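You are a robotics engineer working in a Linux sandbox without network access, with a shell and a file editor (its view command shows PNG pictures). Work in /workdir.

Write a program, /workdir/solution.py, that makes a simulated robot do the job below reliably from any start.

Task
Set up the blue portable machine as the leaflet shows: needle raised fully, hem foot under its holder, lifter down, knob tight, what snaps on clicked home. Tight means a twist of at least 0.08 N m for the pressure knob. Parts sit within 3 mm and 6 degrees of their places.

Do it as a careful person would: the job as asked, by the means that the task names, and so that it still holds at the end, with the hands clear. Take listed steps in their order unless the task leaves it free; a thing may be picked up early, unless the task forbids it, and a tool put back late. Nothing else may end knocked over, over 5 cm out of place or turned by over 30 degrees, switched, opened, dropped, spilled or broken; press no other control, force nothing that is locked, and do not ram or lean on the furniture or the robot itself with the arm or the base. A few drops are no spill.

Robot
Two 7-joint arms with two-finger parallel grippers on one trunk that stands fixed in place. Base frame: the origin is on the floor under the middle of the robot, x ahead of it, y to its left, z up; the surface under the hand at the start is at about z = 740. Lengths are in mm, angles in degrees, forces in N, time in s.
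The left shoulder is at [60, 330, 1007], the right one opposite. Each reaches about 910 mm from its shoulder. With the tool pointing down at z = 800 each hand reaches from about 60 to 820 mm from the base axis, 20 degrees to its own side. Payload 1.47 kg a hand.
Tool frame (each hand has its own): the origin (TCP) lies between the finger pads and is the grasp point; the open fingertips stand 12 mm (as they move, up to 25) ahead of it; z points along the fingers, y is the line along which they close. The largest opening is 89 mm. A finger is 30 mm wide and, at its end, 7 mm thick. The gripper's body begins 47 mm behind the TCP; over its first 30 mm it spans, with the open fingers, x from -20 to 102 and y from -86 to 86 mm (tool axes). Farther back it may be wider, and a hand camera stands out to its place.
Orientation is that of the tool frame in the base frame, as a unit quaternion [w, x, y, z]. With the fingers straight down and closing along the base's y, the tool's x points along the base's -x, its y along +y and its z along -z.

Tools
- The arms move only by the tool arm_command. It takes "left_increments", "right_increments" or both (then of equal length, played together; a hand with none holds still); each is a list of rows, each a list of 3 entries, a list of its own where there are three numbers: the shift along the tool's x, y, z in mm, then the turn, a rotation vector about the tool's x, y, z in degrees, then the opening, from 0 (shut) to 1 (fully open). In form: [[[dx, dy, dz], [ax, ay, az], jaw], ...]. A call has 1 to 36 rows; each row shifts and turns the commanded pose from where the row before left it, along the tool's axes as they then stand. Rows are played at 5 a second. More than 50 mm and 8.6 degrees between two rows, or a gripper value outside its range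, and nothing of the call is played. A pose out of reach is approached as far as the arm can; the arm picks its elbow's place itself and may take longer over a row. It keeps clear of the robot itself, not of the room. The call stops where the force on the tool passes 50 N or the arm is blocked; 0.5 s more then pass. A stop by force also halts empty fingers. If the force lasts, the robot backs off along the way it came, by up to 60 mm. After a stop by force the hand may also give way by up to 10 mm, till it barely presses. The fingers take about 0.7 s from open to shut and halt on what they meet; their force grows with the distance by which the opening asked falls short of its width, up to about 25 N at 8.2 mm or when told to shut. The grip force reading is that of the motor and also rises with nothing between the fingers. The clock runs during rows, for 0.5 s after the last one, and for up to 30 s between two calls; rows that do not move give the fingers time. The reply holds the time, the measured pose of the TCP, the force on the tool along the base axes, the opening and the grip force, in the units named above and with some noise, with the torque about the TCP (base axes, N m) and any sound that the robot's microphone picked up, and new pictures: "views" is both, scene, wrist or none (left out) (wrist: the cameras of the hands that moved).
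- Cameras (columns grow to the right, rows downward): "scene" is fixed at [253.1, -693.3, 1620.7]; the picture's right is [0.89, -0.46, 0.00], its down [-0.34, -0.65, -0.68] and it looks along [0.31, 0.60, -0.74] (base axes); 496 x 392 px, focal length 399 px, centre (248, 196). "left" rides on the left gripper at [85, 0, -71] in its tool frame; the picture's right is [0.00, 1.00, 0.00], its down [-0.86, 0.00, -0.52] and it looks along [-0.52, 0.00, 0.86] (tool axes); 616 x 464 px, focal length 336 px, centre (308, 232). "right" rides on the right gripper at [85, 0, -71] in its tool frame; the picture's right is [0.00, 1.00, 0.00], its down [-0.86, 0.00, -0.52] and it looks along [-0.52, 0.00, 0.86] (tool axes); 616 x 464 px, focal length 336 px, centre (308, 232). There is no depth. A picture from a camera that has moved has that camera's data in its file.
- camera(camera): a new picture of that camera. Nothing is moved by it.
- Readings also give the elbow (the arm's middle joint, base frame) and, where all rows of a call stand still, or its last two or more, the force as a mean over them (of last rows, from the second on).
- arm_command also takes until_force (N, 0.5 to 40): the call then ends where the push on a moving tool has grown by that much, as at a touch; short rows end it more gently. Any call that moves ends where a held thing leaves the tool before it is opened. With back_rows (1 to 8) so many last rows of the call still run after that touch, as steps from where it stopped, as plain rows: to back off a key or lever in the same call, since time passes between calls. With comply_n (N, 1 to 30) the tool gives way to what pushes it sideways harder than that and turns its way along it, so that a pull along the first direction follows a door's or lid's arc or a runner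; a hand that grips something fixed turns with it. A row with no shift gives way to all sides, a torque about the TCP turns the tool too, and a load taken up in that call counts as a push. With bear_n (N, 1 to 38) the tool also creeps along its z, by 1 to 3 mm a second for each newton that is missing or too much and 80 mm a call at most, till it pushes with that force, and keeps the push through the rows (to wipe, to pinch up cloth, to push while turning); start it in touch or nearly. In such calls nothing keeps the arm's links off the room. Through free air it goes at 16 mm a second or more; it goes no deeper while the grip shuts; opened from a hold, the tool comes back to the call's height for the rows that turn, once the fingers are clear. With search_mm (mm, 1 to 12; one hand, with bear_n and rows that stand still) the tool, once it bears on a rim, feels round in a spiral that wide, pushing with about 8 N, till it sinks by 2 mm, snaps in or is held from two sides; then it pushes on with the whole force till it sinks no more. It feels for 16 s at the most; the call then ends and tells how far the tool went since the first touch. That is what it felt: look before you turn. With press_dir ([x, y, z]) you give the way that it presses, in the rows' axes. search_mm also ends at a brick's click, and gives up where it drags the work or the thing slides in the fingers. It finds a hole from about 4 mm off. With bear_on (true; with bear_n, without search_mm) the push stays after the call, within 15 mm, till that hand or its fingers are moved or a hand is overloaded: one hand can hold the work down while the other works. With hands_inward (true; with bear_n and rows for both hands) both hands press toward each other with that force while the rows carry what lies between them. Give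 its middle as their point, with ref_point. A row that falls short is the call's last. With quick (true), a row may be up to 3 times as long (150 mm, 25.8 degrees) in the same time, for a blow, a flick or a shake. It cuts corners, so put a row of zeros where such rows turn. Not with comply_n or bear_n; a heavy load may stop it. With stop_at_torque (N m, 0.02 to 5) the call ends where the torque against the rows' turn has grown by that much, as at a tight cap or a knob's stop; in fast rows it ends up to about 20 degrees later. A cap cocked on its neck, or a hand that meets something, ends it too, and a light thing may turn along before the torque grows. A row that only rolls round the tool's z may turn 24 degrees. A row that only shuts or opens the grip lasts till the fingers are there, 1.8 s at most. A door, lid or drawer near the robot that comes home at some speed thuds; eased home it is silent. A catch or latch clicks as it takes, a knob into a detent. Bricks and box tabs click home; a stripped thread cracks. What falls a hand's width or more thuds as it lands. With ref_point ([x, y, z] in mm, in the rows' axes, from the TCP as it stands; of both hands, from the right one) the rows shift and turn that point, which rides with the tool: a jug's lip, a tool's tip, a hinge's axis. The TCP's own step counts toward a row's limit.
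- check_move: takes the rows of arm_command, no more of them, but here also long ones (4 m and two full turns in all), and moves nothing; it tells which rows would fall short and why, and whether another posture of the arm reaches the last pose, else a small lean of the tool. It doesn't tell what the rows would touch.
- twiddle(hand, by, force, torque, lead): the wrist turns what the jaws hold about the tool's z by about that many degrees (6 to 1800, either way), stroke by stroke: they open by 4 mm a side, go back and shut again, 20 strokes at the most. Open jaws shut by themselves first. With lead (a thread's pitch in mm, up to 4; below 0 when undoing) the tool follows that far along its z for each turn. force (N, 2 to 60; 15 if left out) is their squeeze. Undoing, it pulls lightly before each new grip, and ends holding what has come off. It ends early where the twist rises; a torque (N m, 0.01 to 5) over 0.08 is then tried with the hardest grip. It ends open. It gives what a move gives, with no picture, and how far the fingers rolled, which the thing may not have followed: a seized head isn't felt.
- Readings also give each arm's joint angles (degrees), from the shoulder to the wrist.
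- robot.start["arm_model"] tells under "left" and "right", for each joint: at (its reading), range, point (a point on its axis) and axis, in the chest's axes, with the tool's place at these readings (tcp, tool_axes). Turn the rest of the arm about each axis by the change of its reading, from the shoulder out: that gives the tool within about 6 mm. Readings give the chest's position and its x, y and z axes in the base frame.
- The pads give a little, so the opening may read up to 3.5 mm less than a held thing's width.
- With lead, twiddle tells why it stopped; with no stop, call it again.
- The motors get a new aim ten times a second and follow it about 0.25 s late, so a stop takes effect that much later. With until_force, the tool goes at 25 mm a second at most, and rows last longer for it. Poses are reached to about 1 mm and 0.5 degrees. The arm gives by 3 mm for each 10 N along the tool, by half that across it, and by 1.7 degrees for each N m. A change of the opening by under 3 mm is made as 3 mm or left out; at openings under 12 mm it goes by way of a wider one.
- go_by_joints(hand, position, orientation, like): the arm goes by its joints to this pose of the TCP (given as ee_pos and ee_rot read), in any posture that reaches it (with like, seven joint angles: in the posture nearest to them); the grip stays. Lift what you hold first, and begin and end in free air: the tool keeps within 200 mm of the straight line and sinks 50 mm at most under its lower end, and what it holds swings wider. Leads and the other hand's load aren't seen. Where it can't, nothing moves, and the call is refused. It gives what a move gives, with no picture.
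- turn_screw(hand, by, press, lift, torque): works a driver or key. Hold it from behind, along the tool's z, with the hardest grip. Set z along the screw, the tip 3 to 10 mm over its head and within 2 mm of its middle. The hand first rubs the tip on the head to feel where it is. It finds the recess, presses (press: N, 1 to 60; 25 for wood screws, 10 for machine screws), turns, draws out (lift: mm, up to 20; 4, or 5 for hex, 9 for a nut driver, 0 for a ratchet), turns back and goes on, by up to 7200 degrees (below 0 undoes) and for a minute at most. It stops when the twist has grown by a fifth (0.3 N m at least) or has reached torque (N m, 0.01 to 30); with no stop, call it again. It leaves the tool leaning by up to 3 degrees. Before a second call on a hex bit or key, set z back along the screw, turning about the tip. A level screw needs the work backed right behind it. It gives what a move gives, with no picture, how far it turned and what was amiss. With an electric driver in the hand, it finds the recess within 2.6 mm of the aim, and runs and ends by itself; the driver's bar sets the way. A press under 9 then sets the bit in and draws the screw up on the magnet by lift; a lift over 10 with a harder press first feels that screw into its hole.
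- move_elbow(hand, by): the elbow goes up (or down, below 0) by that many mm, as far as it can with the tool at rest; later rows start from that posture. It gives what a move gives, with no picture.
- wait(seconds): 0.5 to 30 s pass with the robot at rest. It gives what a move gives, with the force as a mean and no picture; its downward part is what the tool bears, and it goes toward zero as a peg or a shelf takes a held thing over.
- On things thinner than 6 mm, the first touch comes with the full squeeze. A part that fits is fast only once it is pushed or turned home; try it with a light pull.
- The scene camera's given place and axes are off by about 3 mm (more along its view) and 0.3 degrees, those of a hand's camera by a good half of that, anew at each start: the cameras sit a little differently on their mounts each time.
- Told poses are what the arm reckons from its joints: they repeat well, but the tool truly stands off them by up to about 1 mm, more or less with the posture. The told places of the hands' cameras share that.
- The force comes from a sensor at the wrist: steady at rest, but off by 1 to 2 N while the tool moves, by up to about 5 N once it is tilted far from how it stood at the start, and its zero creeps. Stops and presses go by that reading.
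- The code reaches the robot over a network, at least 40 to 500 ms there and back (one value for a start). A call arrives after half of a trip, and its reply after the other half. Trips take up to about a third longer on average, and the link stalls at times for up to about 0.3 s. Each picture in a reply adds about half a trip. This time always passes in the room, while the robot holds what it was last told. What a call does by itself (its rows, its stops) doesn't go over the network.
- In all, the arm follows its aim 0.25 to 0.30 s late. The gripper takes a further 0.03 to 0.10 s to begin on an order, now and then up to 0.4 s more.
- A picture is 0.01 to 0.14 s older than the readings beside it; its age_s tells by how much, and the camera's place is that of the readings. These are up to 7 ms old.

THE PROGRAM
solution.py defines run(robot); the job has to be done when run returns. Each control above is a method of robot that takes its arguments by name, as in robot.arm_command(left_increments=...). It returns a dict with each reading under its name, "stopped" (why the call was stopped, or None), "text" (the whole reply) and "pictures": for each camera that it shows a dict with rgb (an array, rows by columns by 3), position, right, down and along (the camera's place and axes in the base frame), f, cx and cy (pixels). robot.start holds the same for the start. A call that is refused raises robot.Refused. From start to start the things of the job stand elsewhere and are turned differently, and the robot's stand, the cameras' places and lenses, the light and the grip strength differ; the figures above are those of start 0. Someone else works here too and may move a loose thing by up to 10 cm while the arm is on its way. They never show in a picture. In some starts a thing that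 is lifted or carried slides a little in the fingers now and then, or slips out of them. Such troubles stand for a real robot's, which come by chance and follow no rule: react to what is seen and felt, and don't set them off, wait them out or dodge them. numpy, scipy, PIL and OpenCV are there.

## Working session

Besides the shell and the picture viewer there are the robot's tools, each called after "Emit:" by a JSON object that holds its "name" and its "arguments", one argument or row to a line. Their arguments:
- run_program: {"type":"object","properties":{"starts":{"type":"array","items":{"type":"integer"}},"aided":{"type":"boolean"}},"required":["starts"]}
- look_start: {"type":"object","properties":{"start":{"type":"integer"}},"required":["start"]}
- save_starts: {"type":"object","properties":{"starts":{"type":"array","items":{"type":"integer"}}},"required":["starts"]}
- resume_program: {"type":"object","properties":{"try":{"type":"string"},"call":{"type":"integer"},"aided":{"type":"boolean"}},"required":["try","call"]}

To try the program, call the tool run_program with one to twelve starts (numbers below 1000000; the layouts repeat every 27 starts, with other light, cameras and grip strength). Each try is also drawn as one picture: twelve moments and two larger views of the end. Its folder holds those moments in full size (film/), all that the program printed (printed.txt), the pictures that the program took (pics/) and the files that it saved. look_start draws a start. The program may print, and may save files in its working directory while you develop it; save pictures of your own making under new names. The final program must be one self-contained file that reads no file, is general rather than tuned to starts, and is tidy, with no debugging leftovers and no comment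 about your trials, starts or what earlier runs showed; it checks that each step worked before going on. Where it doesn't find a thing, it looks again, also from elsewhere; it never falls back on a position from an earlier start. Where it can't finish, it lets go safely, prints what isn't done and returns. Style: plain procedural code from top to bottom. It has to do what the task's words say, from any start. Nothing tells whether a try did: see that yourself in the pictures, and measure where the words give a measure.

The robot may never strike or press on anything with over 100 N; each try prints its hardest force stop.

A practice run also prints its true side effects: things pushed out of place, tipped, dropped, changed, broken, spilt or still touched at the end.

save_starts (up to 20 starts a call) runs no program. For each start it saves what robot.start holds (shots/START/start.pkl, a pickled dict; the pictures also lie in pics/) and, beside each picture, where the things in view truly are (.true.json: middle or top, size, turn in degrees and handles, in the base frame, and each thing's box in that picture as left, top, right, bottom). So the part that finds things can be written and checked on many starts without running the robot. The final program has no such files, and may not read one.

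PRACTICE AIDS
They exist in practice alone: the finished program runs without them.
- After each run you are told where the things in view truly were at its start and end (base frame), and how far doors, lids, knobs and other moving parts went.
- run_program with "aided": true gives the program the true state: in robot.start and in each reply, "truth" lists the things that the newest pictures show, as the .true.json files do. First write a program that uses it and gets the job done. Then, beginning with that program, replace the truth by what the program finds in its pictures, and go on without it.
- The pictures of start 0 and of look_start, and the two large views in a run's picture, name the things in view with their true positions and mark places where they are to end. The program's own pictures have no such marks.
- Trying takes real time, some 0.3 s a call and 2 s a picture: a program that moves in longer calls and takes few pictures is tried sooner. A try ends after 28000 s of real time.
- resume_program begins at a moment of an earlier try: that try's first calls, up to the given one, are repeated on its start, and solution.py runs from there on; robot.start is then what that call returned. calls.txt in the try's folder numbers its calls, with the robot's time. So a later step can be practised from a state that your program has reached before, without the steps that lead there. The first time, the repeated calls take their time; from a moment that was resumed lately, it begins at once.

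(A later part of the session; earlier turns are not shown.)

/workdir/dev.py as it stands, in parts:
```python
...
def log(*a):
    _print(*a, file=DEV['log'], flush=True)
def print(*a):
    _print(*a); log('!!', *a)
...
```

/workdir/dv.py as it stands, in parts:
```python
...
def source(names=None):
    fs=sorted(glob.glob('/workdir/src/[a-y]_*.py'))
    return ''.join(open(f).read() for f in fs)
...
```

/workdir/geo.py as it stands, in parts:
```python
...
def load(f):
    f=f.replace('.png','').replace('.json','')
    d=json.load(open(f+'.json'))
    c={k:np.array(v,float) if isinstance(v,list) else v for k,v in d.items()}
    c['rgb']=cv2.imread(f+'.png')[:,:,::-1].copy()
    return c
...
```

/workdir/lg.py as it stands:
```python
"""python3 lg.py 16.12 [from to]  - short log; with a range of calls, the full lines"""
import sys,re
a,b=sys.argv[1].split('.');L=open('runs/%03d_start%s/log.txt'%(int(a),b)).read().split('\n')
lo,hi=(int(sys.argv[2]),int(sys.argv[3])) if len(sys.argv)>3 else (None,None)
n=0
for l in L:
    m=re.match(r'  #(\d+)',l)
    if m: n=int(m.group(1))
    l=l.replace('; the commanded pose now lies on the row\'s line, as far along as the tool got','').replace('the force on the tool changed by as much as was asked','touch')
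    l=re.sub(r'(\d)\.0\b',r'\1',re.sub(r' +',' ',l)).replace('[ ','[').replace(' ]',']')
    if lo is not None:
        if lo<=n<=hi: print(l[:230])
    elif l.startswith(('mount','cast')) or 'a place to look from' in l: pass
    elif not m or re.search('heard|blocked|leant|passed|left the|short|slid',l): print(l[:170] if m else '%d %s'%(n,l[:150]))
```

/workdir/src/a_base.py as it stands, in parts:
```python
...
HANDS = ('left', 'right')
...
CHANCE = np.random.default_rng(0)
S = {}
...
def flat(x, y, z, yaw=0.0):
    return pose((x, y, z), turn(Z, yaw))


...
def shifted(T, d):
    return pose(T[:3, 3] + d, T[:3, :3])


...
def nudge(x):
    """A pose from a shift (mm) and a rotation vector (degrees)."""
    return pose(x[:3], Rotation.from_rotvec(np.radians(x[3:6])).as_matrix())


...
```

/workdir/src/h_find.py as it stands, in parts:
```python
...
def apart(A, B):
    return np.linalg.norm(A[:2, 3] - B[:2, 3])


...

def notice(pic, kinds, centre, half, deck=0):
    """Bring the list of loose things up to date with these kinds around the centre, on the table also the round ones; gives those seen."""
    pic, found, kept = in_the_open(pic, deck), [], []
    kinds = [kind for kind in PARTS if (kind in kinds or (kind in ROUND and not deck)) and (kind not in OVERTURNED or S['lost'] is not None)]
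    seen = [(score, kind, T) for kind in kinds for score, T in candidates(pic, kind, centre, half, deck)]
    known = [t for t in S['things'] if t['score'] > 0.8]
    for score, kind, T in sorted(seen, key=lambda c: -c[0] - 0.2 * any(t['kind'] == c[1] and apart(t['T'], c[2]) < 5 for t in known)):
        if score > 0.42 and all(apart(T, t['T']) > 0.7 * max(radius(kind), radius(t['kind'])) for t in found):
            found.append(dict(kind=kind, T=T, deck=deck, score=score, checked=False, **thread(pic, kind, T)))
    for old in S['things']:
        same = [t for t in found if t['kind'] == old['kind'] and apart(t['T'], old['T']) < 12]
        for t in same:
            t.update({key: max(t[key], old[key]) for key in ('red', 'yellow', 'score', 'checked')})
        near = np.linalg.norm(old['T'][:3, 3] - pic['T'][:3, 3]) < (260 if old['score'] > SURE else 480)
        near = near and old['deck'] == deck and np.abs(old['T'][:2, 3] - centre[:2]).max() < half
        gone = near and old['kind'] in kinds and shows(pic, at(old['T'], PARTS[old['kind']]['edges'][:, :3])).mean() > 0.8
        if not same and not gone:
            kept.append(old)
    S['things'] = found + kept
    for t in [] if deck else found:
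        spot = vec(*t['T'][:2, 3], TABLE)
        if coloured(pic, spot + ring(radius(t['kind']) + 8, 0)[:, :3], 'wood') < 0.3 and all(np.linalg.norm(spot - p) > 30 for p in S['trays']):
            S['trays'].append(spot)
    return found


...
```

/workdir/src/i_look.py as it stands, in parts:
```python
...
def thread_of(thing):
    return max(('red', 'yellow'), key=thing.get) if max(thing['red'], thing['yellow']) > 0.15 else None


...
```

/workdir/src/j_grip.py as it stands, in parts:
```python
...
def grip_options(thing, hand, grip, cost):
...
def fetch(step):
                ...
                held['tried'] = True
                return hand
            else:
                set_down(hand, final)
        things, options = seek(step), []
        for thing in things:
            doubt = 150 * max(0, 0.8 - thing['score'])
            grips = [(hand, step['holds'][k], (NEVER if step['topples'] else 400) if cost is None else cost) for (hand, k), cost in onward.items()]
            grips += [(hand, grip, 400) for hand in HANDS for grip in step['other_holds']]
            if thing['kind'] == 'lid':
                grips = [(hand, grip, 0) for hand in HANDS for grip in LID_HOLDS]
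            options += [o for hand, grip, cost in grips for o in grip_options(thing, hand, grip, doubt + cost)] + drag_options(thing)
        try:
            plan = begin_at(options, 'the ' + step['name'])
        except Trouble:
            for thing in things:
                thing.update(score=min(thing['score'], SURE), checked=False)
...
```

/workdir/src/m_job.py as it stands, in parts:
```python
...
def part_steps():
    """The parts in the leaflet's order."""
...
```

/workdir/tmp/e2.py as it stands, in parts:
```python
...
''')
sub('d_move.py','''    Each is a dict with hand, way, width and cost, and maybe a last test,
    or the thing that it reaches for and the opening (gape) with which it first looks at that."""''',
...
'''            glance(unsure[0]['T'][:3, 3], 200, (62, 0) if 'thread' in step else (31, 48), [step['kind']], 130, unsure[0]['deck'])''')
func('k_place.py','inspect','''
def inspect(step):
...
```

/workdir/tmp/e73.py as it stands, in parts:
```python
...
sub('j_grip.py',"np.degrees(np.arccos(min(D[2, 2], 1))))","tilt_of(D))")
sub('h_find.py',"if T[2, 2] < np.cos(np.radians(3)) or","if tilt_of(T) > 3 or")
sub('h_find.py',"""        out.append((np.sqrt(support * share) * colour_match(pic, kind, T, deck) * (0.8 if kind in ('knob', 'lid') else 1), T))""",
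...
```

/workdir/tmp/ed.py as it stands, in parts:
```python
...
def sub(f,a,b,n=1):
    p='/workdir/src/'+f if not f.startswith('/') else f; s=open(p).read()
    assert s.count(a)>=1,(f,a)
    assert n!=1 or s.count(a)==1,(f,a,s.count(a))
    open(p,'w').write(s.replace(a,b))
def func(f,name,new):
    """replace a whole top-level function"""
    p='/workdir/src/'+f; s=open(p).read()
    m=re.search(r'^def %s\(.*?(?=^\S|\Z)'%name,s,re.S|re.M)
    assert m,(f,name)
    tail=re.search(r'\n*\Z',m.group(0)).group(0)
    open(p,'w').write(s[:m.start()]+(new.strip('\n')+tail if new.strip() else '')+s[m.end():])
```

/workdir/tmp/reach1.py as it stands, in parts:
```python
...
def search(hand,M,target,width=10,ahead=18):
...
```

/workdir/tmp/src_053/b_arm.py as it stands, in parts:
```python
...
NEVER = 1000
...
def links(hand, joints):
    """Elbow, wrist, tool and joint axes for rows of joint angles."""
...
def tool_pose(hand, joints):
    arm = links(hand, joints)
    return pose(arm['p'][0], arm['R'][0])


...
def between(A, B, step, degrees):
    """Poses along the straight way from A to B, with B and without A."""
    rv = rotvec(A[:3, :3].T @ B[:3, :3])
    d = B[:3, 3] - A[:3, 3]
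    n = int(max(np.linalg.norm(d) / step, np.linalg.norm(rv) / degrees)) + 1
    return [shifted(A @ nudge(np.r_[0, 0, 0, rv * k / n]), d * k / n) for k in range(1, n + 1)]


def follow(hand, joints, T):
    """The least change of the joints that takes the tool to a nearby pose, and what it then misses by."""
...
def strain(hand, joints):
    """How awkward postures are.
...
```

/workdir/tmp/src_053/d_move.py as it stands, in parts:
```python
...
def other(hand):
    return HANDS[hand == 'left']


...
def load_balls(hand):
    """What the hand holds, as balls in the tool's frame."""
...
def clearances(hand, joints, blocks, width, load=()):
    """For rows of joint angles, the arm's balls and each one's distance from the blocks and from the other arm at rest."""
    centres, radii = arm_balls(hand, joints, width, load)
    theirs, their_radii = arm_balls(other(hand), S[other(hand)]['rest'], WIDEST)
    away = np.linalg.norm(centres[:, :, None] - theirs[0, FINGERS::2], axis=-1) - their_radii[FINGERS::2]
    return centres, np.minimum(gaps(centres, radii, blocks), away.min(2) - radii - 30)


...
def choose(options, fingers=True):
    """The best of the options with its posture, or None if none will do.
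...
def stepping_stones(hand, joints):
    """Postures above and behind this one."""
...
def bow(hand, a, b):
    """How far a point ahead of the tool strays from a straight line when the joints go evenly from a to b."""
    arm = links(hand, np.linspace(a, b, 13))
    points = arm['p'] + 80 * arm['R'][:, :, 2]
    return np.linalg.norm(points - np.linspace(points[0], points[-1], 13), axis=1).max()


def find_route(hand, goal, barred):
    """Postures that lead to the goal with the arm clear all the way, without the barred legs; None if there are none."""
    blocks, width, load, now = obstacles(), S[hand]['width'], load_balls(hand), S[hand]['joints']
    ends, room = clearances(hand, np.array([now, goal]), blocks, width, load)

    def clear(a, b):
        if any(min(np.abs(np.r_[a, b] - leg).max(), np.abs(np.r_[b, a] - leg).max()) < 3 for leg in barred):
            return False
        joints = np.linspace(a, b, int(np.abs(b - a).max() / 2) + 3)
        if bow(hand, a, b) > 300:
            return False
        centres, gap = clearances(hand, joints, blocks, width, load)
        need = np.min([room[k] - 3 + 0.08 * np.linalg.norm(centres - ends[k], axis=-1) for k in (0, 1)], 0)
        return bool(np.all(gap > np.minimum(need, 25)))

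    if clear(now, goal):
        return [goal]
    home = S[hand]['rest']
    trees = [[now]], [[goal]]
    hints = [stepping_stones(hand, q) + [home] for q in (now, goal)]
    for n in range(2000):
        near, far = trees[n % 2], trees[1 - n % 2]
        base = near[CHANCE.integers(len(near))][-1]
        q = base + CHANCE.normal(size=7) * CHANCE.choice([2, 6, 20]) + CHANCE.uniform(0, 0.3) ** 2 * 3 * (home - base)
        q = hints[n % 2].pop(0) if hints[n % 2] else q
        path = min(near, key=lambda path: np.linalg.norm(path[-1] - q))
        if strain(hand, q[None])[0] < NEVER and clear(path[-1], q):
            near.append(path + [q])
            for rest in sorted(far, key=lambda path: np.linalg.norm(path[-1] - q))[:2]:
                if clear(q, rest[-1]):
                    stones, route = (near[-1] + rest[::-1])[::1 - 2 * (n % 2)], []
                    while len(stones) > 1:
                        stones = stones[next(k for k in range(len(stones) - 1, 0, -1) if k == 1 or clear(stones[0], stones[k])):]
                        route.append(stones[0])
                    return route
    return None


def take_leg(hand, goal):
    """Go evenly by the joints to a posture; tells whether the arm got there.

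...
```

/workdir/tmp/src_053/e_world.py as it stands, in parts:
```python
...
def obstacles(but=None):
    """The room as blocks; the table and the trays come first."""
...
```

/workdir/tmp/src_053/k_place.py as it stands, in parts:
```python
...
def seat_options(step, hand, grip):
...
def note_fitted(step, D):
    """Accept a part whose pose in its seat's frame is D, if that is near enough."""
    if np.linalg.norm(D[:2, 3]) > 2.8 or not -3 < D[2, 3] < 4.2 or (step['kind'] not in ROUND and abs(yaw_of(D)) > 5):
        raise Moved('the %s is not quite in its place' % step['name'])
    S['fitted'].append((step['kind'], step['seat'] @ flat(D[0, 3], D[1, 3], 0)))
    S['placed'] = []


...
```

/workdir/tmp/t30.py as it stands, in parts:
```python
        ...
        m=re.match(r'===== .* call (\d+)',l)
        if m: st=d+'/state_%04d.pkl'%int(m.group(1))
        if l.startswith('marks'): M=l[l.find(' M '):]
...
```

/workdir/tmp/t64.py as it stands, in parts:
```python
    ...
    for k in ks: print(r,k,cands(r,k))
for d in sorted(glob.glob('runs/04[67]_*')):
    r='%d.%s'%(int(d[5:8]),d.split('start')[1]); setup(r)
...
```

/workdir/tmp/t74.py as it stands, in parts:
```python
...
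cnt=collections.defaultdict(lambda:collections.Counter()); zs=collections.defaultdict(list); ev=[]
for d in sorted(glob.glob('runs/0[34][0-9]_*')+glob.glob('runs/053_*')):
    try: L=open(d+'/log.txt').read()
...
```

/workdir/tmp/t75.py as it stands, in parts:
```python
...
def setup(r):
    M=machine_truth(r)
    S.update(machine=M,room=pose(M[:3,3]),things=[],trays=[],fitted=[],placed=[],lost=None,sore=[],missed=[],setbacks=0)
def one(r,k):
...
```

```bash
cd /workdir && grep -l "find_route" tmp/*.py *.py | head -20; cat dv.py | head -80; cat tmp/r.sh; cat tmp/ed.py
```

```text
solution.py
"""offline helpers"""
import json,glob,pickle,os,sys
import numpy as np,cv2
from geo import tile
def source(names=None):
    fs=sorted(glob.glob('/workdir/src/[a-y]_*.py'))
    return ''.join(open(f).read() for f in fs)
exec(compile(source(),'src','exec'))
def raw(f):
    f=f.replace('.png','').replace('.json','')
    d=json.load(open(f+'.json'));d['rgb']=cv2.imread(f+'.png')[:,:,::-1].copy();return d
def rawn(run,n,h='*'):
    return raw(glob.glob(f'/workdir/runs/{run:03d}_*/pics/{n:03d}_{h}.png')[0])
def simple(d,x=np.zeros(6)):
    u,s,vt=np.linalg.svd(np.array([d['right'],d['down'],d['along']]).T)
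    return dict(rgb=d['rgb'],T=pose(d['position'],u@vt)@nudge(x),f=d['f'],centre=vec(d['cx']-.5,d['cy']-.5),soft=cv2.GaussianBlur(d['rgb'].astype(np.float32),(0,0),0.7),hidden=np.zeros(d['rgb'].shape[:2],np.uint8))
def show(pic,models=(),ctr=None,r=50,s=6,gain=1.2,text=None):
    if isinstance(models,np.ndarray): models=[models]
    uvs=[project(pic,m[...,:3].reshape(-1,3)) for m in models]
    if r is None:
        o=np.zeros(2);size=(int(616*s),int(464*s))
    else:
        if ctr is None: ctr=(uvs[0].max(0)+uvs[0].min(0))/2
        o=np.round(ctr)-r;size=(int(2*r*s),int(2*r*s))
    im=cv2.warpAffine(pic['rgb'][:,:,::-1],np.array([[s,0,-o[0]*s],[0,s,-o[1]*s]],float),size,flags=cv2.INTER_CUBIC)
    im=np.clip(255*(im/255.*gain)**0.8,0,255).astype(np.uint8)
    for uv,col in zip(uvs,[(0,255,0),(255,0,255),(0,255,255),(255,255,0),(0,0,255)]*9):
        for p in np.clip((uv-o)*s,-9999,9999): cv2.circle(im,(int(round(p[0]*8)),int(round(p[1]*8))),8,col,-1,cv2.LINE_AA,3)
    if text: cv2.putText(im,str(text),(3,14),0,0.5,(0,255,255),1)
    return im
np.set_printoptions(precision=2,suppress=True,linewidth=160)
def rdir(run):
    if isinstance(run,str) and '.' in run: a,b=run.split('.'); return '/workdir/runs/%03d_start%d'%(int(a),int(b))
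    return glob.glob('/workdir/runs/%03d_*'%int(run))[0]
def picfiles(run): return sorted([f for f in glob.glob(rdir(run)+'/pics/*.png') if not os.path.basename(f).startswith('000_')],key=lambda f:int(os.path.basename(f).split('_')[0]))
def printed(run): return open(rdir(run)+("/log.txt" if os.path.exists(rdir(run)+"/log.txt") else "/printed.txt")).read()
def mounts(run):
    import re
    return {h:np.array(eval(v)) for h,v in re.findall(r'mount (\w+) (\[.*\])',printed(run))}
def pic(run,k):
    """k-th picture of a run, developed as the program would"""
    import re
    f=picfiles(run)[k];h='left' if 'left' in os.path.basename(f) else 'right'
    w=[float(v) for v in re.findall(r'picture \w+ w (\S+)',printed(run))]
    p=develop(raw(f),mounts(run).get(h,np.zeros(6)),cast(run,h),w[k] if k<len(w) else 88.7);p['hand']=h;p['width']=w[k] if k<len(w) else 88.7
    return p

def truthof(run,k=None):
    """all things seen (latest) up to picture k"""
    T={}
    for f in sorted(glob.glob(rdir(run)+'/truth_*.json'),key=lambda f:int(f.split('_')[-1][:-5])):
        for t in json.load(open(f)):
            if not any(np.allclose(t['centre'],u['centre'],atol=2) for u in T.get(t['name'],[])): T.setdefault(t['name'],[]).append(t)
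    return T
def machine_truth(run):
    import re
    return flat(*eval(re.search(r'machine (\[.*\])',printed(run)).group(1)))

import functools
@functools.lru_cache(None)
def cast(run,h):
    import re
    m=re.search(r'cast %s (\[.*\])'%h,printed(run))
    if m: return np.array(eval(m.group(1)))
    f=[f for f in picfiles(run) if h in os.path.basename(f)][0]
    return colour_cast(develop(raw(f),np.zeros(6),np.zeros(3),88.7))
NAMES={'bobbin case':'case','wound bobbin':'bobbin','unwound bobbin':'bobbin','pressure knob':'knob','spool post':'post','spool felt':'felt','cotton reel':'reel','spool cap':'cap','rolled hem foot':'foot','hook cover':'cover','bed extension':'extension'}
#!/bin/bash
cd /workdir && python3 -c "import sys; sys.path.insert(0,'/workdir'); sys.argv=sys.argv[1:]; exec(open(sys.argv[0]).read())" "$@"
import re,sys
def sub(f,a,b,n=1):
    p='/workdir/src/'+f if not f.startswith('/') else f; s=open(p).read()
    assert s.count(a)>=1,(f,a)
    assert n!=1 or s.count(a)==1,(f,a,s.count(a))
    open(p,'w').write(s.replace(a,b))
def func(f,name,new):
    """replace a whole top-level function"""
    p='/workdir/src/'+f; s=open(p).read()
    m=re.search(r'^def %s\(.*?(?=^\S|\Z)'%name,s,re.S|re.M)
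    assert m,(f,name)
    tail=re.search(r'\n*\Z',m.group(0)).group(0)
    open(p,'w').write(s[:m.start()]+(new.strip('\n')+tail if new.strip() else '')+s[m.end():])
```

```bash
cd /workdir && ls runs/053_start58 | head -50; ls runs | grep -E "^0(4[5-7]|53)" | tr '\n' ' '; python3 lg.py 53.65 | sed -n '/fit hook cover/,/fit empty/p' | cut -c1-170 | head -120
```

```text
calls.txt
dbg_006_loc.jpg
dbg_007_loc.jpg
dbg_008_held.jpg
dbg_008_marks.jpg
dbg_009_held.jpg
dbg_010_insp.jpg
dbg_011_loc.jpg
dbg_012_loc.jpg
dbg_013_held.jpg
dbg_013_marks.jpg
dbg_014_held.jpg
dbg_015_insp.jpg
dbg_016_loc.jpg
dbg_017_loc.jpg
dbg_018_held.jpg
dbg_018_marks.jpg
dbg_019_held.jpg
dbg_020_insp.jpg
dbg_021_insp.jpg
dbg_022_loc.jpg
dbg_023_loc.jpg
dbg_024_held.jpg
dbg_024_marks.jpg
dbg_025_held.jpg
dbg_026_insp.jpg
dbg_026_marks.jpg
dbg_027_insp.jpg
dbg_028_loc.jpg
dbg_029_loc.jpg
dbg_030_held.jpg
dbg_030_marks.jpg
dbg_031_held.jpg
dbg_032_insp.jpg
dbg_033_insp.jpg
dbg_034_loc.jpg
dbg_035_loc.jpg
dbg_036_held.jpg
dbg_036_marks.jpg
dbg_037_held.jpg
dbg_038_insp.jpg
dbg_039_insp.jpg
dbg_040_loc.jpg
dbg_041_loc.jpg
dbg_042_held.jpg
dbg_042_marks.jpg
dbg_043_held.jpg
dbg_044_insp.jpg
dbg_045_loc.jpg
dbg_046_loc.jpg
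045_start101 045_start35 045_start37 045_start43 045_start44 045_start45 045_start49 045_start51 045_start57 045_start60 046_start32 046_start36 046_start38 046_start39 046_start40 046_start41 046_start42 046_start46 046_start48 046_start50 047_start52 047_start53 047_start54 047_start55 047_start56 047_start64 047_start71 047_start73 047_start78 047_start84 053_start58 053_start59 053_start61 053_start62 053_start63 053_start65 053_start66 053_start67 053_start68 053_start69 053_start70 053_start72 87 ===== fit hook cover call 87 t 156 cpu 33
93 begin_at the hook cover 0.7s ('right', 'cost 317', 'head 7 lean 54', [72, 56, 4, 67, -71, 55, 110])
95 notice 2.0s bobbin(518,228,744|0 1.00 ) cover(411,365,740|7 0.84)
95 locate cover [411.3 365.2 740. 0. -0. 7.1] 0.95 
98 locate cover [411.4 365.1 740. 0. -0. 7.2] 0.85 
107 begin_at the place of the hook cover 0.2s ('right', 'cost 45', 'head 0 lean 51', [41, 18, 3, 125, -99, 34, 131])
109 held moved [0.7 0.2 0. -0. -0. -0.1] 0.91
109 marks [0.5 0.4 0.2 0.1] 0.87 M [592.8 35.3 740.2] 0.02
112 held moved [0.8 0.2 -0.1 0. 0. -0.1] 0.95
115  height 6.6
117  height 0.6
117  height 0.6
120 begin_at the place of the hook cover 0.2s ('right', 'cost 41', 'head 0 lean 51', [40, 18, 4, 124, -98, 34, 130])
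122 inspect [0.6 -0.1 2.4 -0.8 -1.4 -0.2] 0.94
 #125 t221 r [583.1 35.8 829.] F [0.2 -1.3 3.9] tz -0.02 w 0 until_force=28 heard: snap | stopped in row 14 (right hand): touch
127 pressed 28 0.5
127 begin_at the place of the hook cover 0.2s ('right', 'cost 41', 'head 0 lean 51', [39, 18, 5, 125, -99, 35, 130])
129 inspect [0.2 0. 1.1 0.2 1. -0.] 0.94
129 fitted hook cover [0.2 0. 0.5 0.2 1. -0.] clicks 1
129 ===== fit bed extension call 129 t 225 cpu 37
132 begin_at the bed extension 0.3s ('right', 'cost 96', 'head 72 lean 39', [-3, 10, -11, 133, -122, -52, 50])
134 notice 1.4s extension(443,-145,740|72 0.96)
134 locate extension [443.5 -145. 740. 0. -0. 72.6] 0.93 
137 locate extension [443.5 -144.8 740. 0. -0. 72.6] 0.87 
 #148 t258 r [481.6 -149.6 962.5] F [0.5 -0.2 0.8] tz 0.03 w 1.9 travel stopped (right hand): the held thing left the tool
148 begin_at the place of the bed extension 0.6s stopped (right hand): the held thing left the tool; the commanded pose is now the measured one
148 !! Trying again: stopped (right hand): the held thing left the tool; the commanded pose is now the measured one
152 notice 7.2s felt(537,-336,748|0 0.88) felt(506,-393,749|0 0.85) cap(590,-361,747|0 0.80) extension(516,-144,739|95 0.75) extension(549,-104,738|5 0.44
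152 begin_at the bed extension 11.7s no arm reaches the bed extension
152 !! Trying again: no arm reaches the bed extension
152 begin_at the bed extension 10.5s no arm reaches the bed extension
152 !! Trying again: no arm reaches the bed extension
152 begin_at the bed extension 10.7s no arm reaches the bed extension
152 !! Trying again: no arm reaches the bed extension
152 begin_at the bed extension 11.7s no arm reaches the bed extension
152 !! Trying again: no arm reaches the bed extension
152 begin_at the bed extension 11.1s no arm reaches the bed extension
152 !! Trying again: no arm reaches the bed extension
152 begin_at the bed extension 11.0s no arm reaches the bed extension
152 !! Trying again: no arm reaches the bed extension
152 begin_at the bed extension 11.7s no arm reaches the bed extension
152 !! Trying again: no arm reaches the bed extension
152 begin_at the bed extension 10.4s no arm reaches the bed extension
152 !! Giving up: no arm reaches the bed extension. Not done: bed extension, empty bobbin, pressure knob, left spool post, right spool post, left felt, ri
153 ===== END t 296 cpu 139
153 
```

```bash
cd /workdir && cat > tmp/t76.py <<'EOF'
from dv import *
import re,time
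steps={s['name']:s for s in part_steps()}
names=sys.argv[2].split(',')
half=int(sys.argv[1])
if len(sys.argv)>3: exec(open(sys.argv[3]).read())
rows=[]
ds=sorted(glob.glob('runs/04[67]_*')+glob.glob('runs/053_*'))[half::2]
def trace(hand,route):
    q=[S[hand]['joints']]+route
    P=np.vstack([links(hand,np.linspace(a,b,15))['p'] for a,b in zip(q,q[1:])])
    return P,sum(np.abs(b-a).max() for a,b in zip(q,q[1:]))
for d in ds:
    L=open(d+'/log.txt').read()
    for name,call in re.findall(r'===== fit (.*) call (\d+)',L):
        if not any(n in name for n in names): continue
        S.clear(); S.update(pickle.load(open(d+'/state_%04d.pkl'%int(call),'rb'))); S.setdefault('missed',[]); S['setbacks']=0
        step=steps[name]
        things=[t for t in S['things'] if t['kind'] in step['kinds'] and thread_of(t)==step.get('thread',thread_of(t)) and t['score']>0.55]
        if not things:
            m=re.search(r'locate (\w+) \[([^\]]*)\]',L[L.find('===== fit '+name):])
            if not m: continue
            v=np.array(m.group(2).split(),float); things=[dict(kind=m.group(1),T=nudge(v),deck=0,score=0.9)]; S['things']+=things
        onward={}
        for hand in HANDS:
            for k,grip in enumerate(step['holds']):
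                onward[hand,k]=choose(seat_options(step,hand,grip),False)
        options=[]
        for thing in things:
            for (hand,k),p in onward.items():
                options+=[dict(o,then=p and p['joints']) for o in grip_options(thing,hand,step['holds'][k],0.5*p['cost'] if p else 400)]
            options+=[o for hand in HANDS for grip in step['other_holds'] for o in grip_options(thing,hand,grip,400)]
        plan=choose(options)
        if not plan: continue
        hand,grip=plan['hand'],plan['grip']
        if not any(grip is g and onward[hand,k] for k,g in enumerate(step['holds'])): print(d[5:],name,'regrip'); continue
        q=plan['joints'][None]; way=plan['way']+[shifted(plan['way'][2],max(45,plan['way'][1][2,3]-plan['way'][2][2,3])*Z)]
        for P in [P for A,B in zip(way,way[1:]) for P in between(A,B,30,15)]: q,_=follow(hand,q,P)
        S[other(hand)]['joints']=S[other(hand)]['rest']
        S[hand].update(joints=q[0],T=tool_pose(hand,q[0]),width=grip['width'],held=dict(kind=step['kind'],G=grip['G'],width=grip['width']))
        S['things']=[t for t in S['things'] if t is not plan['thing']]
        p2=choose(seat_options(step,hand,grip),False)
        t=time.process_time(); route=find_route(hand,p2['joints'],[]); t=time.process_time()-t
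        if route is None: print(d[5:],name,'NO ROUTE'); continue
        P,swing=trace(hand,route); over=P[:,2].max()-max(P[0,2],P[-1,2])
        print('%-12s %-14s %s cost %3d+%3d legs %d swing %3d len %4d zmax %4d over %3d xmin %3d (edge %d) %.1fs'%(d[5:],name,hand[0],plan['cost'],p2['cost'],len(route),swing,np.linalg.norm(np.diff(P,axis=0),axis=1).sum(),P[:,2].max(),over,P[:,0].min(),S['machine'][0,3]-397,t),q[0].round().astype(int),p2['joints'].round().astype(int),flush=True)
EOF
(tmp/r.sh tmp/t76.py 0 cover,extension,foot > tmp/a.txt 2>&1 & tmp/r.sh tmp/t76.py 1 cover,extension,foot > tmp/b.txt 2>&1; wait); cat tmp/a.txt tmp/b.txt | sort -k3,3 > tmp/base.txt; cat tmp/base.txt | cut -c1-200
```

```text
046_start32  hook cover     l cost  38+ 53 legs 3 swing 265 len  970 zmax 1130 over 276 xmin 439 (edge 196) 0.4s [ 14  35  -4 100 -27  85 148] [ 59  39   3 106  92 -45 -46]
046_start36  hook cover     l cost 159+ 42 legs 3 swing 160 len  648 zmax 1003 over 149 xmin 516 (edge 246) 0.5s [ -16   38   -8   99   77   55 -128] [ 40  27   2 134  57 -40 -22]
046_start38  hook cover     r cost 326+ 45 legs 2 swing  59 len  410 zmax  867 over  13 xmin 401 (edge 195) 0.1s [ 76  59  -3  68 -67  52 112] [ 41  18   3 124 -98  34 130]
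046_start39  hook cover     r cost 175+ 45 legs 1 swing  51 len  250 zmax  861 over   7 xmin 403 (edge 196) 0.0s [ 76  51  -5  77 -47  76 127] [ 43  18   0 124 -98  33 130]
046_start40  hook cover     l cost  88+ 50 legs 3 swing 251 len  878 zmax 1130 over 274 xmin 439 (edge 247) 1.1s [ 50  71 -78  83  52 107 144] [ 51  31  -4 124  70 -37 -30]
046_start41  hook cover     l cost  43+ 45 legs 3 swing 246 len  766 zmax 1073 over 219 xmin 350 (edge 245) 0.7s [ -29   30    7  141 -105  -50   13] [ 49  31  -1 124  70 -38 -30]
046_start42  hook cover     l cost 169+ 43 legs 2 swing 215 len  951 zmax 1119 over 265 xmin 465 (edge 196) 0.7s [ -30   40   -3   94   56   74 -136] [ 40  19  -1 150  46 -43 -10]
046_start46  hook cover     l cost 153+ 46 legs 4 swing 249 len 1031 zmax 1128 over 274 xmin 507 (edge 196) 1.0s [ -17   52    3   71   33   96 -143] [ 52  27   2 132  71 -43 -26]
046_start48  hook cover     l cost  47+ 58 legs 3 swing 244 len 1048 zmax 1130 over 275 xmin 439 (edge 195) 0.8s [ 17  31 -10 108 -65  36 124] [ 53  39  10 106  89 -49 -46]
046_start50  hook cover     l cost  46+ 51 legs 2 swing 119 len  393 zmax  873 over  19 xmin 253 (edge 196) 0.2s [ 77  19 -19 130 -29  75 152] [  15    4    7  141 -130   24  146]
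047_start52  hook cover     l cost  88+ 49 legs 3 swing 279 len  926 zmax 1130 over 276 xmin 439 (edge 245) 0.7s [ -16   49   37   88   -8  100 -154] [ 50  37   3 112  82 -41 -42]
047_start53  hook cover     l cost 188+ 45 legs 3 swing 267 len  842 zmax 1129 over 275 xmin 373 (edge 195) 0.9s [ 52  40 -49 113  13  93 154] [ 45  22   2 142  59 -43 -18]
047_start54  hook cover     l cost 119+ 44 legs 4 swing 229 len 1227 zmax 1144 over 289 xmin 439 (edge 245) 0.6s [ 11  68   1  50  62  45 -94] [ 51  36   1 112  82 -40 -42]
047_start55  hook cover     l cost  59+ 42 legs 3 swing 166 len  599 zmax  918 over  64 xmin 443 (edge 195) 0.3s [-32  31   7 134 -47 -37  21] [ 52  27   2 132  71 -43 -26]
047_start56  hook cover     l cost  71+ 70 legs 3 swing 111 len  529 zmax  894 over  40 xmin 434 (edge 195) 0.2s [ 37  33 -35 107   8  87 152] [  14   25   36  121 -101   47  126]
047_start64 hook cover regrip
047_start71 hook cover regrip
047_start73  hook cover     l cost 153+ 47 legs 4 swing 251 len 1035 zmax 1128 over 273 xmin 506 (edge 194) 1.1s [ -17   54    3   69   33   98 -143] [ 51  27   3 132  71 -43 -26]
047_start78 hook cover regrip
053_start58  hook cover     l cost  54+ 56 legs 4 swing 256 len 1271 zmax 1130 over 275 xmin 299 (edge 196) 0.6s [ -11   31   -3  138 -127  -59   10] [ 43  34  16 119  79 -49 -38]
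053_start59  hook cover     l cost  51+ 69 legs 3 swing  94 len  600 zmax  894 over  40 xmin 413 (edge 195) 0.2s [ 18  33  -9 102 -26  82 148] [  13   25   37  121 -101   47  126]
053_start61  hook cover     r cost  54+ 43 legs 1 swing  22 len  134 zmax  854 over   0 xmin 423 (edge 196) 0.0s [ 66  27  -3 118 -76  49 133] [ 44  18   0 124 -98  33 130]
053_start62 hook cover regrip
053_start63  hook cover     l cost 159+ 42 legs 2 swing 177 len  850 zmax 1114 over 259 xmin 515 (edge 245) 0.6s [ -29   39    8  100   70   47 -128] [ 41  27   2 133  57 -39 -22]
053_start65  hook cover     r cost 306+ 45 legs 2 swing  60 len  410 zmax  872 over  17 xmin 402 (edge 195) 0.1s [ 72  58   3  67 -71  54 111] [ 42  18   2 125 -98  34 130]
053_start66  hook cover     r cost 174+ 46 legs 1 swing  49 len  253 zmax  864 over   8 xmin 404 (edge 196) 0.0s [ 75  51  -3  76 -48  77 127] [ 45  18  -2 124 -98  33 130]
053_start67  hook cover     l cost  86+ 49 legs 3 swing 252 len  879 zmax 1130 over 275 xmin 439 (edge 245) 1.1s [ 51  70 -77  83  52 106 144] [ 50  31  -2 124  70 -38 -30]
053_start68  hook cover     l cost  43+ 45 legs 3 swing 246 len  768 zmax 1074 over 220 xmin 351 (edge 245) 0.7s [ -28   29    7  141 -105  -50   13] [ 49  31  -1 124  70 -38 -30]
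053_start69  hook cover     l cost 168+ 44 legs 2 swing 214 len  950 zmax 1120 over 265 xmin 465 (edge 196) 0.8s [ -31   40   -2   94   55   73 -136] [ 41  18  -2 150  46 -43 -10]
053_start70 hook cover regrip
053_start72 hook cover regrip
046_start32 bed extension regrip
046_start36  bed extension  l cost  88+ 72 legs 3 swing 113 len  342 zmax  903 over  40 xmin 461 (edge 246) 0.2s [  -6   15   16  127   42   58 -133] [ 24  14   2 136  67 -18 -46]
046_start38  bed extension  r cost  96+ 80 legs 3 swing 147 len  814 zmax 1116 over 251 xmin 436 (edge 195) 0.5s [  -3   20   -4  136 -108  -43   37] [ 46  30   4 102 -62  36  98]
046_start39 bed extension regrip
046_start40  bed extension  r cost  96+ 84 legs 2 swing 156 len  556 zmax  909 over  44 xmin 382 (edge 247) 0.2s [ 68  19  -9 136  75 -24 -38] [ 52  43  -3  83 -49  37  86]
046_start41 bed extension regrip
046_start42  bed extension  l cost  92+ 87 legs 3 swing 262 len  942 zmax 1125 over 260 xmin 400 (edge 196) 0.3s [  -6   19    8  119   30   71 -144] [  7   4  11 154  37 -20 -22]
046_start46  bed extension  l cost  98+ 75 legs 3 swing  79 len  426 zmax  908 over  44 xmin 373 (edge 196) 0.2s [ 71  43  -5  90 130 -49 -68] [ 51  13 -14 139  79 -21 -46]
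046_start48  bed extension  l cost 120+ 76 legs 3 swing 124 len  414 zmax  904 over  40 xmin 408 (edge 196) 0.1s [  24   26    5  112   51   52 -121] [ 51  24  -3 117 109 -29 -70]
046_start50  bed extension  l cost  90+ 91 legs 3 swing 230 len  540 zmax  904 over  39 xmin 371 (edge 195) 0.2s [ 50  27   1 105 -28  79 148] [ 10   4   8 154  38 -20 -22]
047_start52  bed extension  r cost  93+ 81 legs 2 swing 218 len  763 zmax 1006 over 141 xmin 207 (edge 245) 0.5s [   7   23   14  115   40   59 -128] [ 48  36  -2  95 -56  33  90]
047_start53  bed extension  l cost  87+ 67 legs 2 swing  76 len  275 zmax  904 over  40 xmin 432 (edge 195) 0.1s [ 63  28  -4 119 123 -47 -48] [ 33   7  -4 148  59 -21 -34]
047_start54  bed extension  l cost  90+ 74 legs 2 swing  87 len  378 zmax  904 over  40 xmin 418 (edge 245) 0.1s [  34   18    2  124   63   42 -120] [ 36  24   3 116 104 -26 -74]
047_start55  bed extension  l cost  98+ 73 legs 2 swing  51 len  294 zmax  904 over  40 xmin 382 (edge 195) 0.1s [ 88  20 -18 135 107 -33 -44] [ 52  13 -15 139  79 -21 -46]
047_start56 bed extension regrip
047_start64  bed extension  r cost  84+ 77 legs 4 swing  75 len  367 zmax  882 over  17 xmin 426 (edge 196) 0.5s [ 50  27  -2 105 -26  79 148] [ 46  30   4 102 -62  36  98]
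047_start71  bed extension  r cost  91+ 79 legs 3 swing 118 len  864 zmax  882 over  18 xmin 199 (edge 246) 2.1s [ 47  20   5 119 -55  54 126] [ 52  43  -3  83 -49  37  86]
047_start73  bed extension  l cost  97+ 73 legs 3 swing  79 len  425 zmax  906 over  42 xmin 374 (edge 195) 0.2s [ 70  43  -5  91 129 -49 -68] [ 48  12 -11 139  79 -21 -46]
053_start58  bed extension  l cost 121+112 legs 3 swing 230 len  931 zmax 1198 over 334 xmin 386 (edge 196) 0.3s [  14   33   -8  112 -121  -55   45] [-43  17  69 136 -96  29 106]
053_start59 bed extension regrip
053_start61  bed extension  r cost  82+ 78 legs 3 swing 146 len  966 zmax  883 over  18 xmin 103 (edge 196) 0.9s [ 55   8  -4 135 -41  62 141] [ 46  30   4 102 -62  36  98]
053_start62  bed extension  l cost  99+112 legs 3 swing 216 len  587 zmax 1014 over 149 xmin 396 (edge 246) 0.4s [ 69  18 -11 122 -42  60 133] [ 74  21 -55 141   1 -10  26]
053_start63  bed extension  l cost  88+ 71 legs 3 swing 114 len  344 zmax  904 over  40 xmin 461 (edge 245) 0.2s [  -6   15   15  127   42   58 -133] [ 27  14   0 136  68 -18 -46]
053_start65  bed extension  r cost  96+ 79 legs 5 swing 183 len  864 zmax 1115 over 251 xmin 391 (edge 195) 0.9s [  -3   20   -4  136 -108  -43   37] [ 47  30   4 102 -62  36  98]
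053_start66 bed extension regrip
053_start67  bed extension  r cost 102+ 85 legs 2 swing 155 len  559 zmax  914 over  50 xmin 380 (edge 245) 0.2s [ 80  20 -21 138  72 -21 -32] [ 53  42  -5  84 -48  36  86]
053_start68 bed extension regrip
053_start69  bed extension  l cost  92+ 87 legs 2 swing 133 len  282 zmax  904 over  40 xmin 444 (edge 196) 0.1s [  -6   19    8  119   30   71 -144] [  9   4  10 154  37 -20 -22]
053_start70 bed extension regrip
053_start72  bed extension  r cost  88+ 72 legs 3 swing 113 len  759 zmax 1119 over 256 xmin 487 (edge 246) 0.7s [ 27   2  -2 145 -79  32 123] [ 39  30   3 103 -64  30  94]
046_start32  hem foot       r cost  84+ 79 legs 2 swing  78 len  419 zmax  888 over  40 xmin 487 (edge 196) 0.1s [ 76  52 -16  83 -80  48 128] [  42   23    1  125 -120   47  150]
046_start36  hem foot       l cost 231+102 legs 3 swing 187 len  710 zmax  998 over 149 xmin 432 (edge 243) 0.5s [-49  38   4 150 -56 -70  -9] [   6   21   20  130 -141   45  154]
046_start38  hem foot       r cost  99+ 83 legs 2 swing  74 len  415 zmax  888 over  40 xmin 483 (edge 195) 0.1s [  52   55   21   82 -110   58  126] [  51   28   -4  117 -112   46  146]
046_start39  hem foot       r cost  96+ 82 legs 3 swing  91 len  440 zmax  887 over  40 xmin 455 (edge 193) 0.2s [ 82  62 -27  71 -65  42 119] [  47   28    0  118 -114   47  146]
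046_start40  hem foot       l cost 226+ 73 legs 2 swing  88 len  363 zmax  888 over  40 xmin 529 (edge 243) 0.1s [-23  40  14 148 -10 -72 -11] [ 43  42  -2 124  47 -56 -10]
046_start41  hem foot       l cost 307+ 73 legs 2 swing  78 len  363 zmax  888 over  40 xmin 530 (edge 244) 0.1s [ 31  51 -40 149  -9 -81  31] [ 43  42  -2 124  47 -56 -10]
046_start42 hem foot regrip
046_start46 hem foot regrip
046_start48  hem foot       r cost 159+ 83 legs 5 swing 272 len 1510 zmax 1239 over 391 xmin 365 (edge 195) 0.3s [-67 -85 109  83   7  28  86] [ 52  44   3 118  61 -59 -18]
046_start50  hem foot       l cost 273+ 81 legs 2 swing 153 len  650 zmax  906 over  57 xmin 406 (edge 194) 0.2s [  79  -45 -108  148  170   37  137] [ 34  35  -3 146  31 -66   2]
047_start52  hem foot       r cost 124+ 82 legs 4 swing 291 len 1388 zmax 1130 over 282 xmin 439 (edge 245) 0.6s [ 72  69 -23  57 -64  42 112] [ 54  53   0  98  69 -52 -30]
047_start53  hem foot       l cost 372+ 80 legs 3 swing 226 len  631 zmax  998 over 150 xmin 440 (edge 195) 0.3s [  84  -29 -107  155  166   43  155] [ 40  36  -1 140  40 -64  -2]
047_start54  hem foot       r cost  88+ 82 legs 2 swing  44 len  321 zmax  863 over  15 xmin 495 (edge 245) 0.1s [  54   57    5   73 -111   37  126] [  39   33    4  109 -116   45  142]
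047_start55  hem foot       l cost 320+ 79 legs 4 swing 192 len  679 zmax  997 over 150 xmin 475 (edge 195) 0.4s [  13   10  -42  156  124   62 -161] [ 48  39  -2 133  49 -60  -6]
047_start56  hem foot       r cost  99+ 77 legs 2 swing  53 len  386 zmax  888 over  40 xmin 463 (edge 195) 0.1s [  34   39   27  110 -142   44  143] [  41   23    2  125 -121   47  150]
047_start64  hem foot       r cost 142+ 91 legs 4 swing 300 len 1491 zmax 1255 over 406 xmin 360 (edge 195) 0.4s [-75 -74 121  81 -27  24 105] [  51   28   -4  117 -113   46  146]
047_start71  hem foot       l cost 396+ 73 legs 2 swing 104 len  411 zmax  888 over  40 xmin 470 (edge 246) 0.2s [-28  38  -1 162 -36 -83 -12] [ 42  42  -1 124  46 -56 -10]
047_start73 hem foot regrip
053_start58  hem foot       r cost  86+ 83 legs 2 swing  62 len  312 zmax  865 over  16 xmin 452 (edge 195) 0.1s [ 75  62 -13  67 -73  52 120] [  49   28   -2  117 -113   47  146]
053_start61 hem foot regrip
053_start62  hem foot       r cost  98+ 83 legs 2 swing  77 len  410 zmax  888 over  40 xmin 529 (edge 246) 0.1s [ 67  62 -10  66 -91  35 122] [  47   38   -1  101 -109   44  138]
053_start63  hem foot       l cost 181+ 70 legs 2 swing 114 len  434 zmax  888 over  40 xmin 489 (edge 244) 0.2s [-41  39  -3 150 -54 -74  -7] [ 34  39   0 132  38 -59  -6]
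053_start66  hem foot       r cost  98+ 84 legs 3 swing  88 len  438 zmax  888 over  40 xmin 456 (edge 196) 0.2s [ 82  62 -28  72 -64  42 119] [  50   28   -3  117 -113   46  146]
053_start67  hem foot       l cost 265+ 81 legs 3 swing 313 len  929 zmax 1130 over 281 xmin 439 (edge 245) 0.5s [-73  32  61 143 173  41 153] [ 43  42  -2 124  47 -56 -10]
053_start68  hem foot       l cost 308+ 73 legs 2 swing  80 len  363 zmax  888 over  40 xmin 530 (edge 245) 0.1s [ 31  52 -41 148 -12 -82  30] [ 43  42  -2 124  46 -56 -10]
053_start69 hem foot regrip
053_start70  hem foot       r cost  88+ 83 legs 2 swing  37 len  324 zmax  864 over  16 xmin 521 (edge 246) 0.1s [  57   57    7   74 -104   46  125] [  38   33    5  109 -117   46  142]
053_start72  hem foot       r cost  94+ 78 legs 3 swing 179 len  734 zmax  977 over 129 xmin 449 (edge 247) 0.3s [ 79  60 -33  78 -68  34 123] [ 48  48   1 109  60 -54 -22]
```

```bash
cd /workdir && cp -r src tmp/src_055 && cat > tmp/v1.py <<'EOF'
import inspect as _i
_src=source()
def patch(name,*pairs):
    m=re.search(r'^def %s\(.*?(?=^\S|\Z)'%name,_src,re.S|re.M).group(0)
    for a,b in pairs:
        assert a in m,a
        m=m.replace(a,b)
    exec(m,globals())
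patch('find_route',
 ("    def clear(a, b):\n","    low=links(hand,np.array([now,goal]))['p']; top,front=low[:,2].max()+50,min(low[:,0].min()-20,S['machine'][0,3]-270); n=0\n    def clear(a, b):\n"),
 ("        if bow(hand, a, b) > 300:\n","        p=links(hand,joints)['p']; slack=max(0,n-300)*0.3\n        if S[hand]['held'] and (p[:,2].max()>top+slack or p[:,0].min()<front-slack/2): return False\n        if bow(hand, a, b) > 300:\n"))
EOF
cat > tmp/st.py <<'EOF'
import sys,re,numpy as np,collections
for f in sys.argv[1:]:
    R=collections.defaultdict(list); rg=collections.Counter(); nr=0
    for l in open(f):
        m=re.search(r'(cover|extension|foot|case|bobbin|knob|post|felt|reel|cap)\s+\w cost\s*(\d+)\+\s*(\d+) legs (\d+) swing\s*(\d+) len\s*(\d+) zmax\s*(\d+) over\s*(-?\d+) xmin\s*(\d+) \(edge (\d+)\) (\S+)s',l)
        if m: R[m.group(1)].append([float(v) for v in m.groups()[1:]])
        nr+='NO ROUTE' in l; rg[0]+='regrip' in l
        if 'Error' in l: print(l)
    print(f,'no route',nr,'regrips',rg[0])
    for k,v in R.items():
        v=np.array(v); print('  %-10s n %d cost %.0f+%.0f legs %.1f swing %.0f len %.0f zmax'%(k,len(v),*v[:,:5].mean(0)),np.percentile(v[:,5],[25,50,75,90,100]).round(),'edge<100: %d'%((v[:,7]-v[:,8])<100).sum(),'cpu %.1f max %.1f'%(v[:,9].mean(),v[:,9].max()))
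EOF
cat > tmp/rv.sh <<'EOF'
#!/bin/bash
cd /workdir; K=${2:-cover,extension,foot}; export OMP_NUM_THREADS=1 OPENBLAS_NUM_THREADS=1
(tmp/r.sh tmp/t76.py 0 $K tmp/$1.py > tmp/a.txt 2>&1 & tmp/r.sh tmp/t76.py 1 $K tmp/$1.py > tmp/b.txt 2>&1; wait); cat tmp/a.txt tmp/b.txt | sort -k3,3 > tmp/$1.txt; python3 tmp/st.py tmp/$1.txt
EOF
chmod +x tmp/rv.sh; python3 tmp/st.py tmp/base.txt; time tmp/rv.sh v1
```

```text
tmp/base.txt no route 0 regrips 19
  cover      n 25 cost 121+49 legs 2.7 swing 181 len 745 zmax [ 894. 1114. 1130. 1130. 1144.] edge<100: 1 cpu 0.5 max 1.1
  extension  n 22 cost 95+81 legs 2.8 swing 141 len 577 zmax [ 904.  905. 1012. 1119. 1198.] edge<100: 3 cpu 0.4 max 2.1
  foot       n 23 cost 184+81 legs 2.7 swing 138 len 614 zmax [ 888.  888.  998. 1130. 1255.] edge<100: 0 cpu 0.2 max 0.6
tmp/v1.txt no route 0 regrips 19
  cover      n 25 cost 121+49 legs 2.6 swing 147 len 553 zmax [872. 894. 896. 901. 902.] edge<100: 0 cpu 1.1 max 4.5
  extension  n 22 cost 95+81 legs 2.7 swing 120 len 420 zmax [903. 904. 906. 909. 911.] edge<100: 0 cpu 0.5 max 1.7
  foot       n 23 cost 184+81 legs 2.7 swing 126 len 547 zmax [888. 888. 890. 897. 950.] edge<100: 0 cpu 0.4 max 1.4
real	1m12.577s
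user	2m16.057s
sys	0m0.612s
```

```bash
cd /workdir && cat > tmp/e76.py <<'EOF'
exec(open('tmp/ed.py').read())
func('d_move.py','find_route','''
def find_route(hand, goal, barred):
    """Postures that lead to the goal with the arm clear all the way, without the barred legs; None if there are none.

    A load is kept low and over the table; the longer no such route is found, the more slack it gets."""
    blocks, width, load, now = obstacles(), S[hand]['width'], load_balls(hand), S[hand]['joints']
    ends, room = clearances(hand, np.array([now, goal]), blocks, width, load)
    x, _, z = links(hand, np.array([now, goal]))['p'].T
    front, top = (min(x.min() - 20, S['room'][0, 3] - 270), z.max() + 50) if len(load) else (-np.inf, np.inf)

    def clear(a, b, slack=0):
        if any(min(np.abs(np.r_[a, b] - leg).max(), np.abs(np.r_[b, a] - leg).max()) < 3 for leg in barred):
            return False
        joints = np.linspace(a, b, int(np.abs(b - a).max() / 2) + 3)
        x, _, z = links(hand, joints)['p'].T
        if x.min() < front - slack / 2 or z.max() > top + slack or bow(hand, a, b) > 300:
            return False
        centres, gap = clearances(hand, joints, blocks, width, load)
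        need = np.min([room[k] - 3 + 0.08 * np.linalg.norm(centres - ends[k], axis=-1) for k in (0, 1)], 0)
        return bool(np.all(gap > np.minimum(need, 25)))

    if clear(now, goal):
        return [goal]
    home = S[hand]['rest']
    trees = [[now]], [[goal]]
    hints = [stepping_stones(hand, q) + [home] for q in (now, goal)]
    for n in range(2000):
        near, far, slack = trees[n % 2], trees[1 - n % 2], 0.4 * max(0, n - 300) + 40 * len(barred)
        base = near[CHANCE.integers(len(near))][-1]
        q = base + CHANCE.normal(size=7) * CHANCE.choice([2, 6, 20]) + CHANCE.uniform(0, 0.3) ** 2 * 3 * (home - base)
        q = hints[n % 2].pop(0) if hints[n % 2] else q
        path = min(near, key=lambda path: np.linalg.norm(path[-1] - q))
        if strain(hand, q[None])[0] < NEVER and clear(path[-1], q, slack):
            near.append(path + [q])
            for rest in sorted(far, key=lambda path: np.linalg.norm(path[-1] - q))[:2]:
                if clear(q, rest[-1], slack):
                    stones, route = (near[-1] + rest[::-1])[::1 - 2 * (n % 2)], []
                    while len(stones) > 1:
                        stones = stones[next(k for k in range(len(stones) - 1, 0, -1) if k == 1 or clear(stones[0], stones[k], slack)):]
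                        route.append(stones[0])
                    return route
    return None
''')
sub('h_find.py','''    known = [t for t in S['things'] if t['score'] > 0.8]
    for score, kind, T in sorted(seen, key=lambda c: -c[0] - 0.2 * any(t['kind'] == c[1] and apart(t['T'], c[2]) < 5 for t in known)):
''','''    for score, kind, T in sorted(seen, key=lambda candidate: -candidate[0] - expected(*candidate[1:])):
''')
sub('h_find.py','''def notice(pic,''','''def expected(kind, T):
    """What speaks for a part of this kind at T because one was seen there before."""
    return max((0.2 if t['score'] > 0.8 else 0.05 for t in S['things'] if t['kind'] == kind and apart(t['T'], T) < 5), default=0)


def notice(pic,''')
sub('k_place.py','''    S['fitted'].append((step['kind'], step['seat'] @ flat(D[0, 3], D[1, 3], 0)))
    S['placed'] = []
''','''    S['fitted'].append((step['kind'], step['seat'] @ flat(D[0, 3], D[1, 3], 0)))
    S.update(placed=[], things=[t for t in S['things'] if not t['deck']])
''')
EOF
python3 tmp/e76.py && echo "" > tmp/v0.py && time tmp/rv.sh v0 case,bobbin,knob,post,felt,reel,cap; cat x18.py
```

```text
tmp/v0.txt no route 0 regrips 0
  bobbin     n 60 cost 46+36 legs 2.5 swing 106 len 489 zmax [ 890.  900. 1085. 1086. 1088.] edge<100: 0 cpu 0.2 max 1.2
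  case       n 32 cost 58+62 legs 2.3 swing 84 len 393 zmax [892. 892. 892. 900. 901.] edge<100: 0 cpu 0.2 max 0.9
  felt       n 56 cost 39+22 legs 2.1 swing 126 len 577 zmax [1100. 1100. 1140. 1140. 1145.] edge<100: 0 cpu 0.2 max 0.6
  knob       n 28 cost 33+16 legs 2.7 swing 99 len 461 zmax [1085. 1085. 1085. 1085. 1086.] edge<100: 0 cpu 0.2 max 0.2
  reel       n 56 cost 35+21 legs 2.7 swing 114 len 579 zmax [1148. 1155. 1155. 1156. 1164.] edge<100: 0 cpu 0.3 max 1.9
  cap        n 56 cost 23+11 legs 2.6 swing 111 len 560 zmax [1139. 1146. 1147. 1147. 1147.] edge<100: 0 cpu 0.2 max 0.4
  post       n 56 cost 51+17 legs 2.8 swing 111 len 568 zmax [1089. 1089. 1089. 1090. 1096.] edge<100: 0 cpu 0.2 max 0.6
def run(robot):
    steps = part_steps()
    cover, extension = steps[2], steps[3]
    rng = np.random.default_rng(int(abs(robot.start['left_ee_pos'][0] * 1000 + robot.start['pictures']['left']['rgb'].sum())) % 100000)
    real_leg = take_leg
    def dropping_leg(hand, goal):
        if S[hand]['held'] and DEV.get('drops') and DEV.get('armed'):
            start = S[hand]['joints']; length = np.linalg.norm(tool_pose(hand, goal)[:3, 3] - here(hand)[:3, 3])
            if DEV['far'] < length:
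                real_leg(hand, start + (goal - start) * DEV['far'] / length)
                DEV['drops'] -= 1; DEV['far'] = rng.uniform(20, 330)
                log('DROP', S[hand]['held']['kind'], 'at', here(hand)[:3, 3], 'lean %.0f' % lean_of(here(hand)))
                if S[hand]['held']['kind'] == 'cover':
                    jaws(hand, 14)
                else:
                    jaws(hand, S[hand]['held']['width'] + 3)
                jaws(hand, 0)
                raise Trouble('the held thing left the tool')
            DEV['far'] -= length
        return real_leg(hand, goal)
    globals()['take_leg'] = dropping_leg
    real_take = take
    def arming_take(step, plan):
        DEV['armed'] = False; real_take(step, plan); DEV['armed'] = True
    globals()['take'] = arming_take
    try:
        begin(robot)
        notice(find_machine(), PARTS, S['machine'][:3, 3], 450)
        S['views'] = [survey(*AROUND[k]) for k in (2, 1, 0)]
        for step in (cover, extension):
            DEV.update(drops=2, far=rng.uniform(20, 330))
            try: persist(fit, step)
            except Trouble as e:
                print('Not done:', step['name'], e); S['placed'] = []
                if any(S[h]['held'] for h in HANDS): break
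        for hand in HANDS: park(hand)
    except Exception:
        print(traceback.format_exc())
    _print('\n' * 2000)
real	6m23.980s
user	11m45.099s
sys	0m3.646s
```

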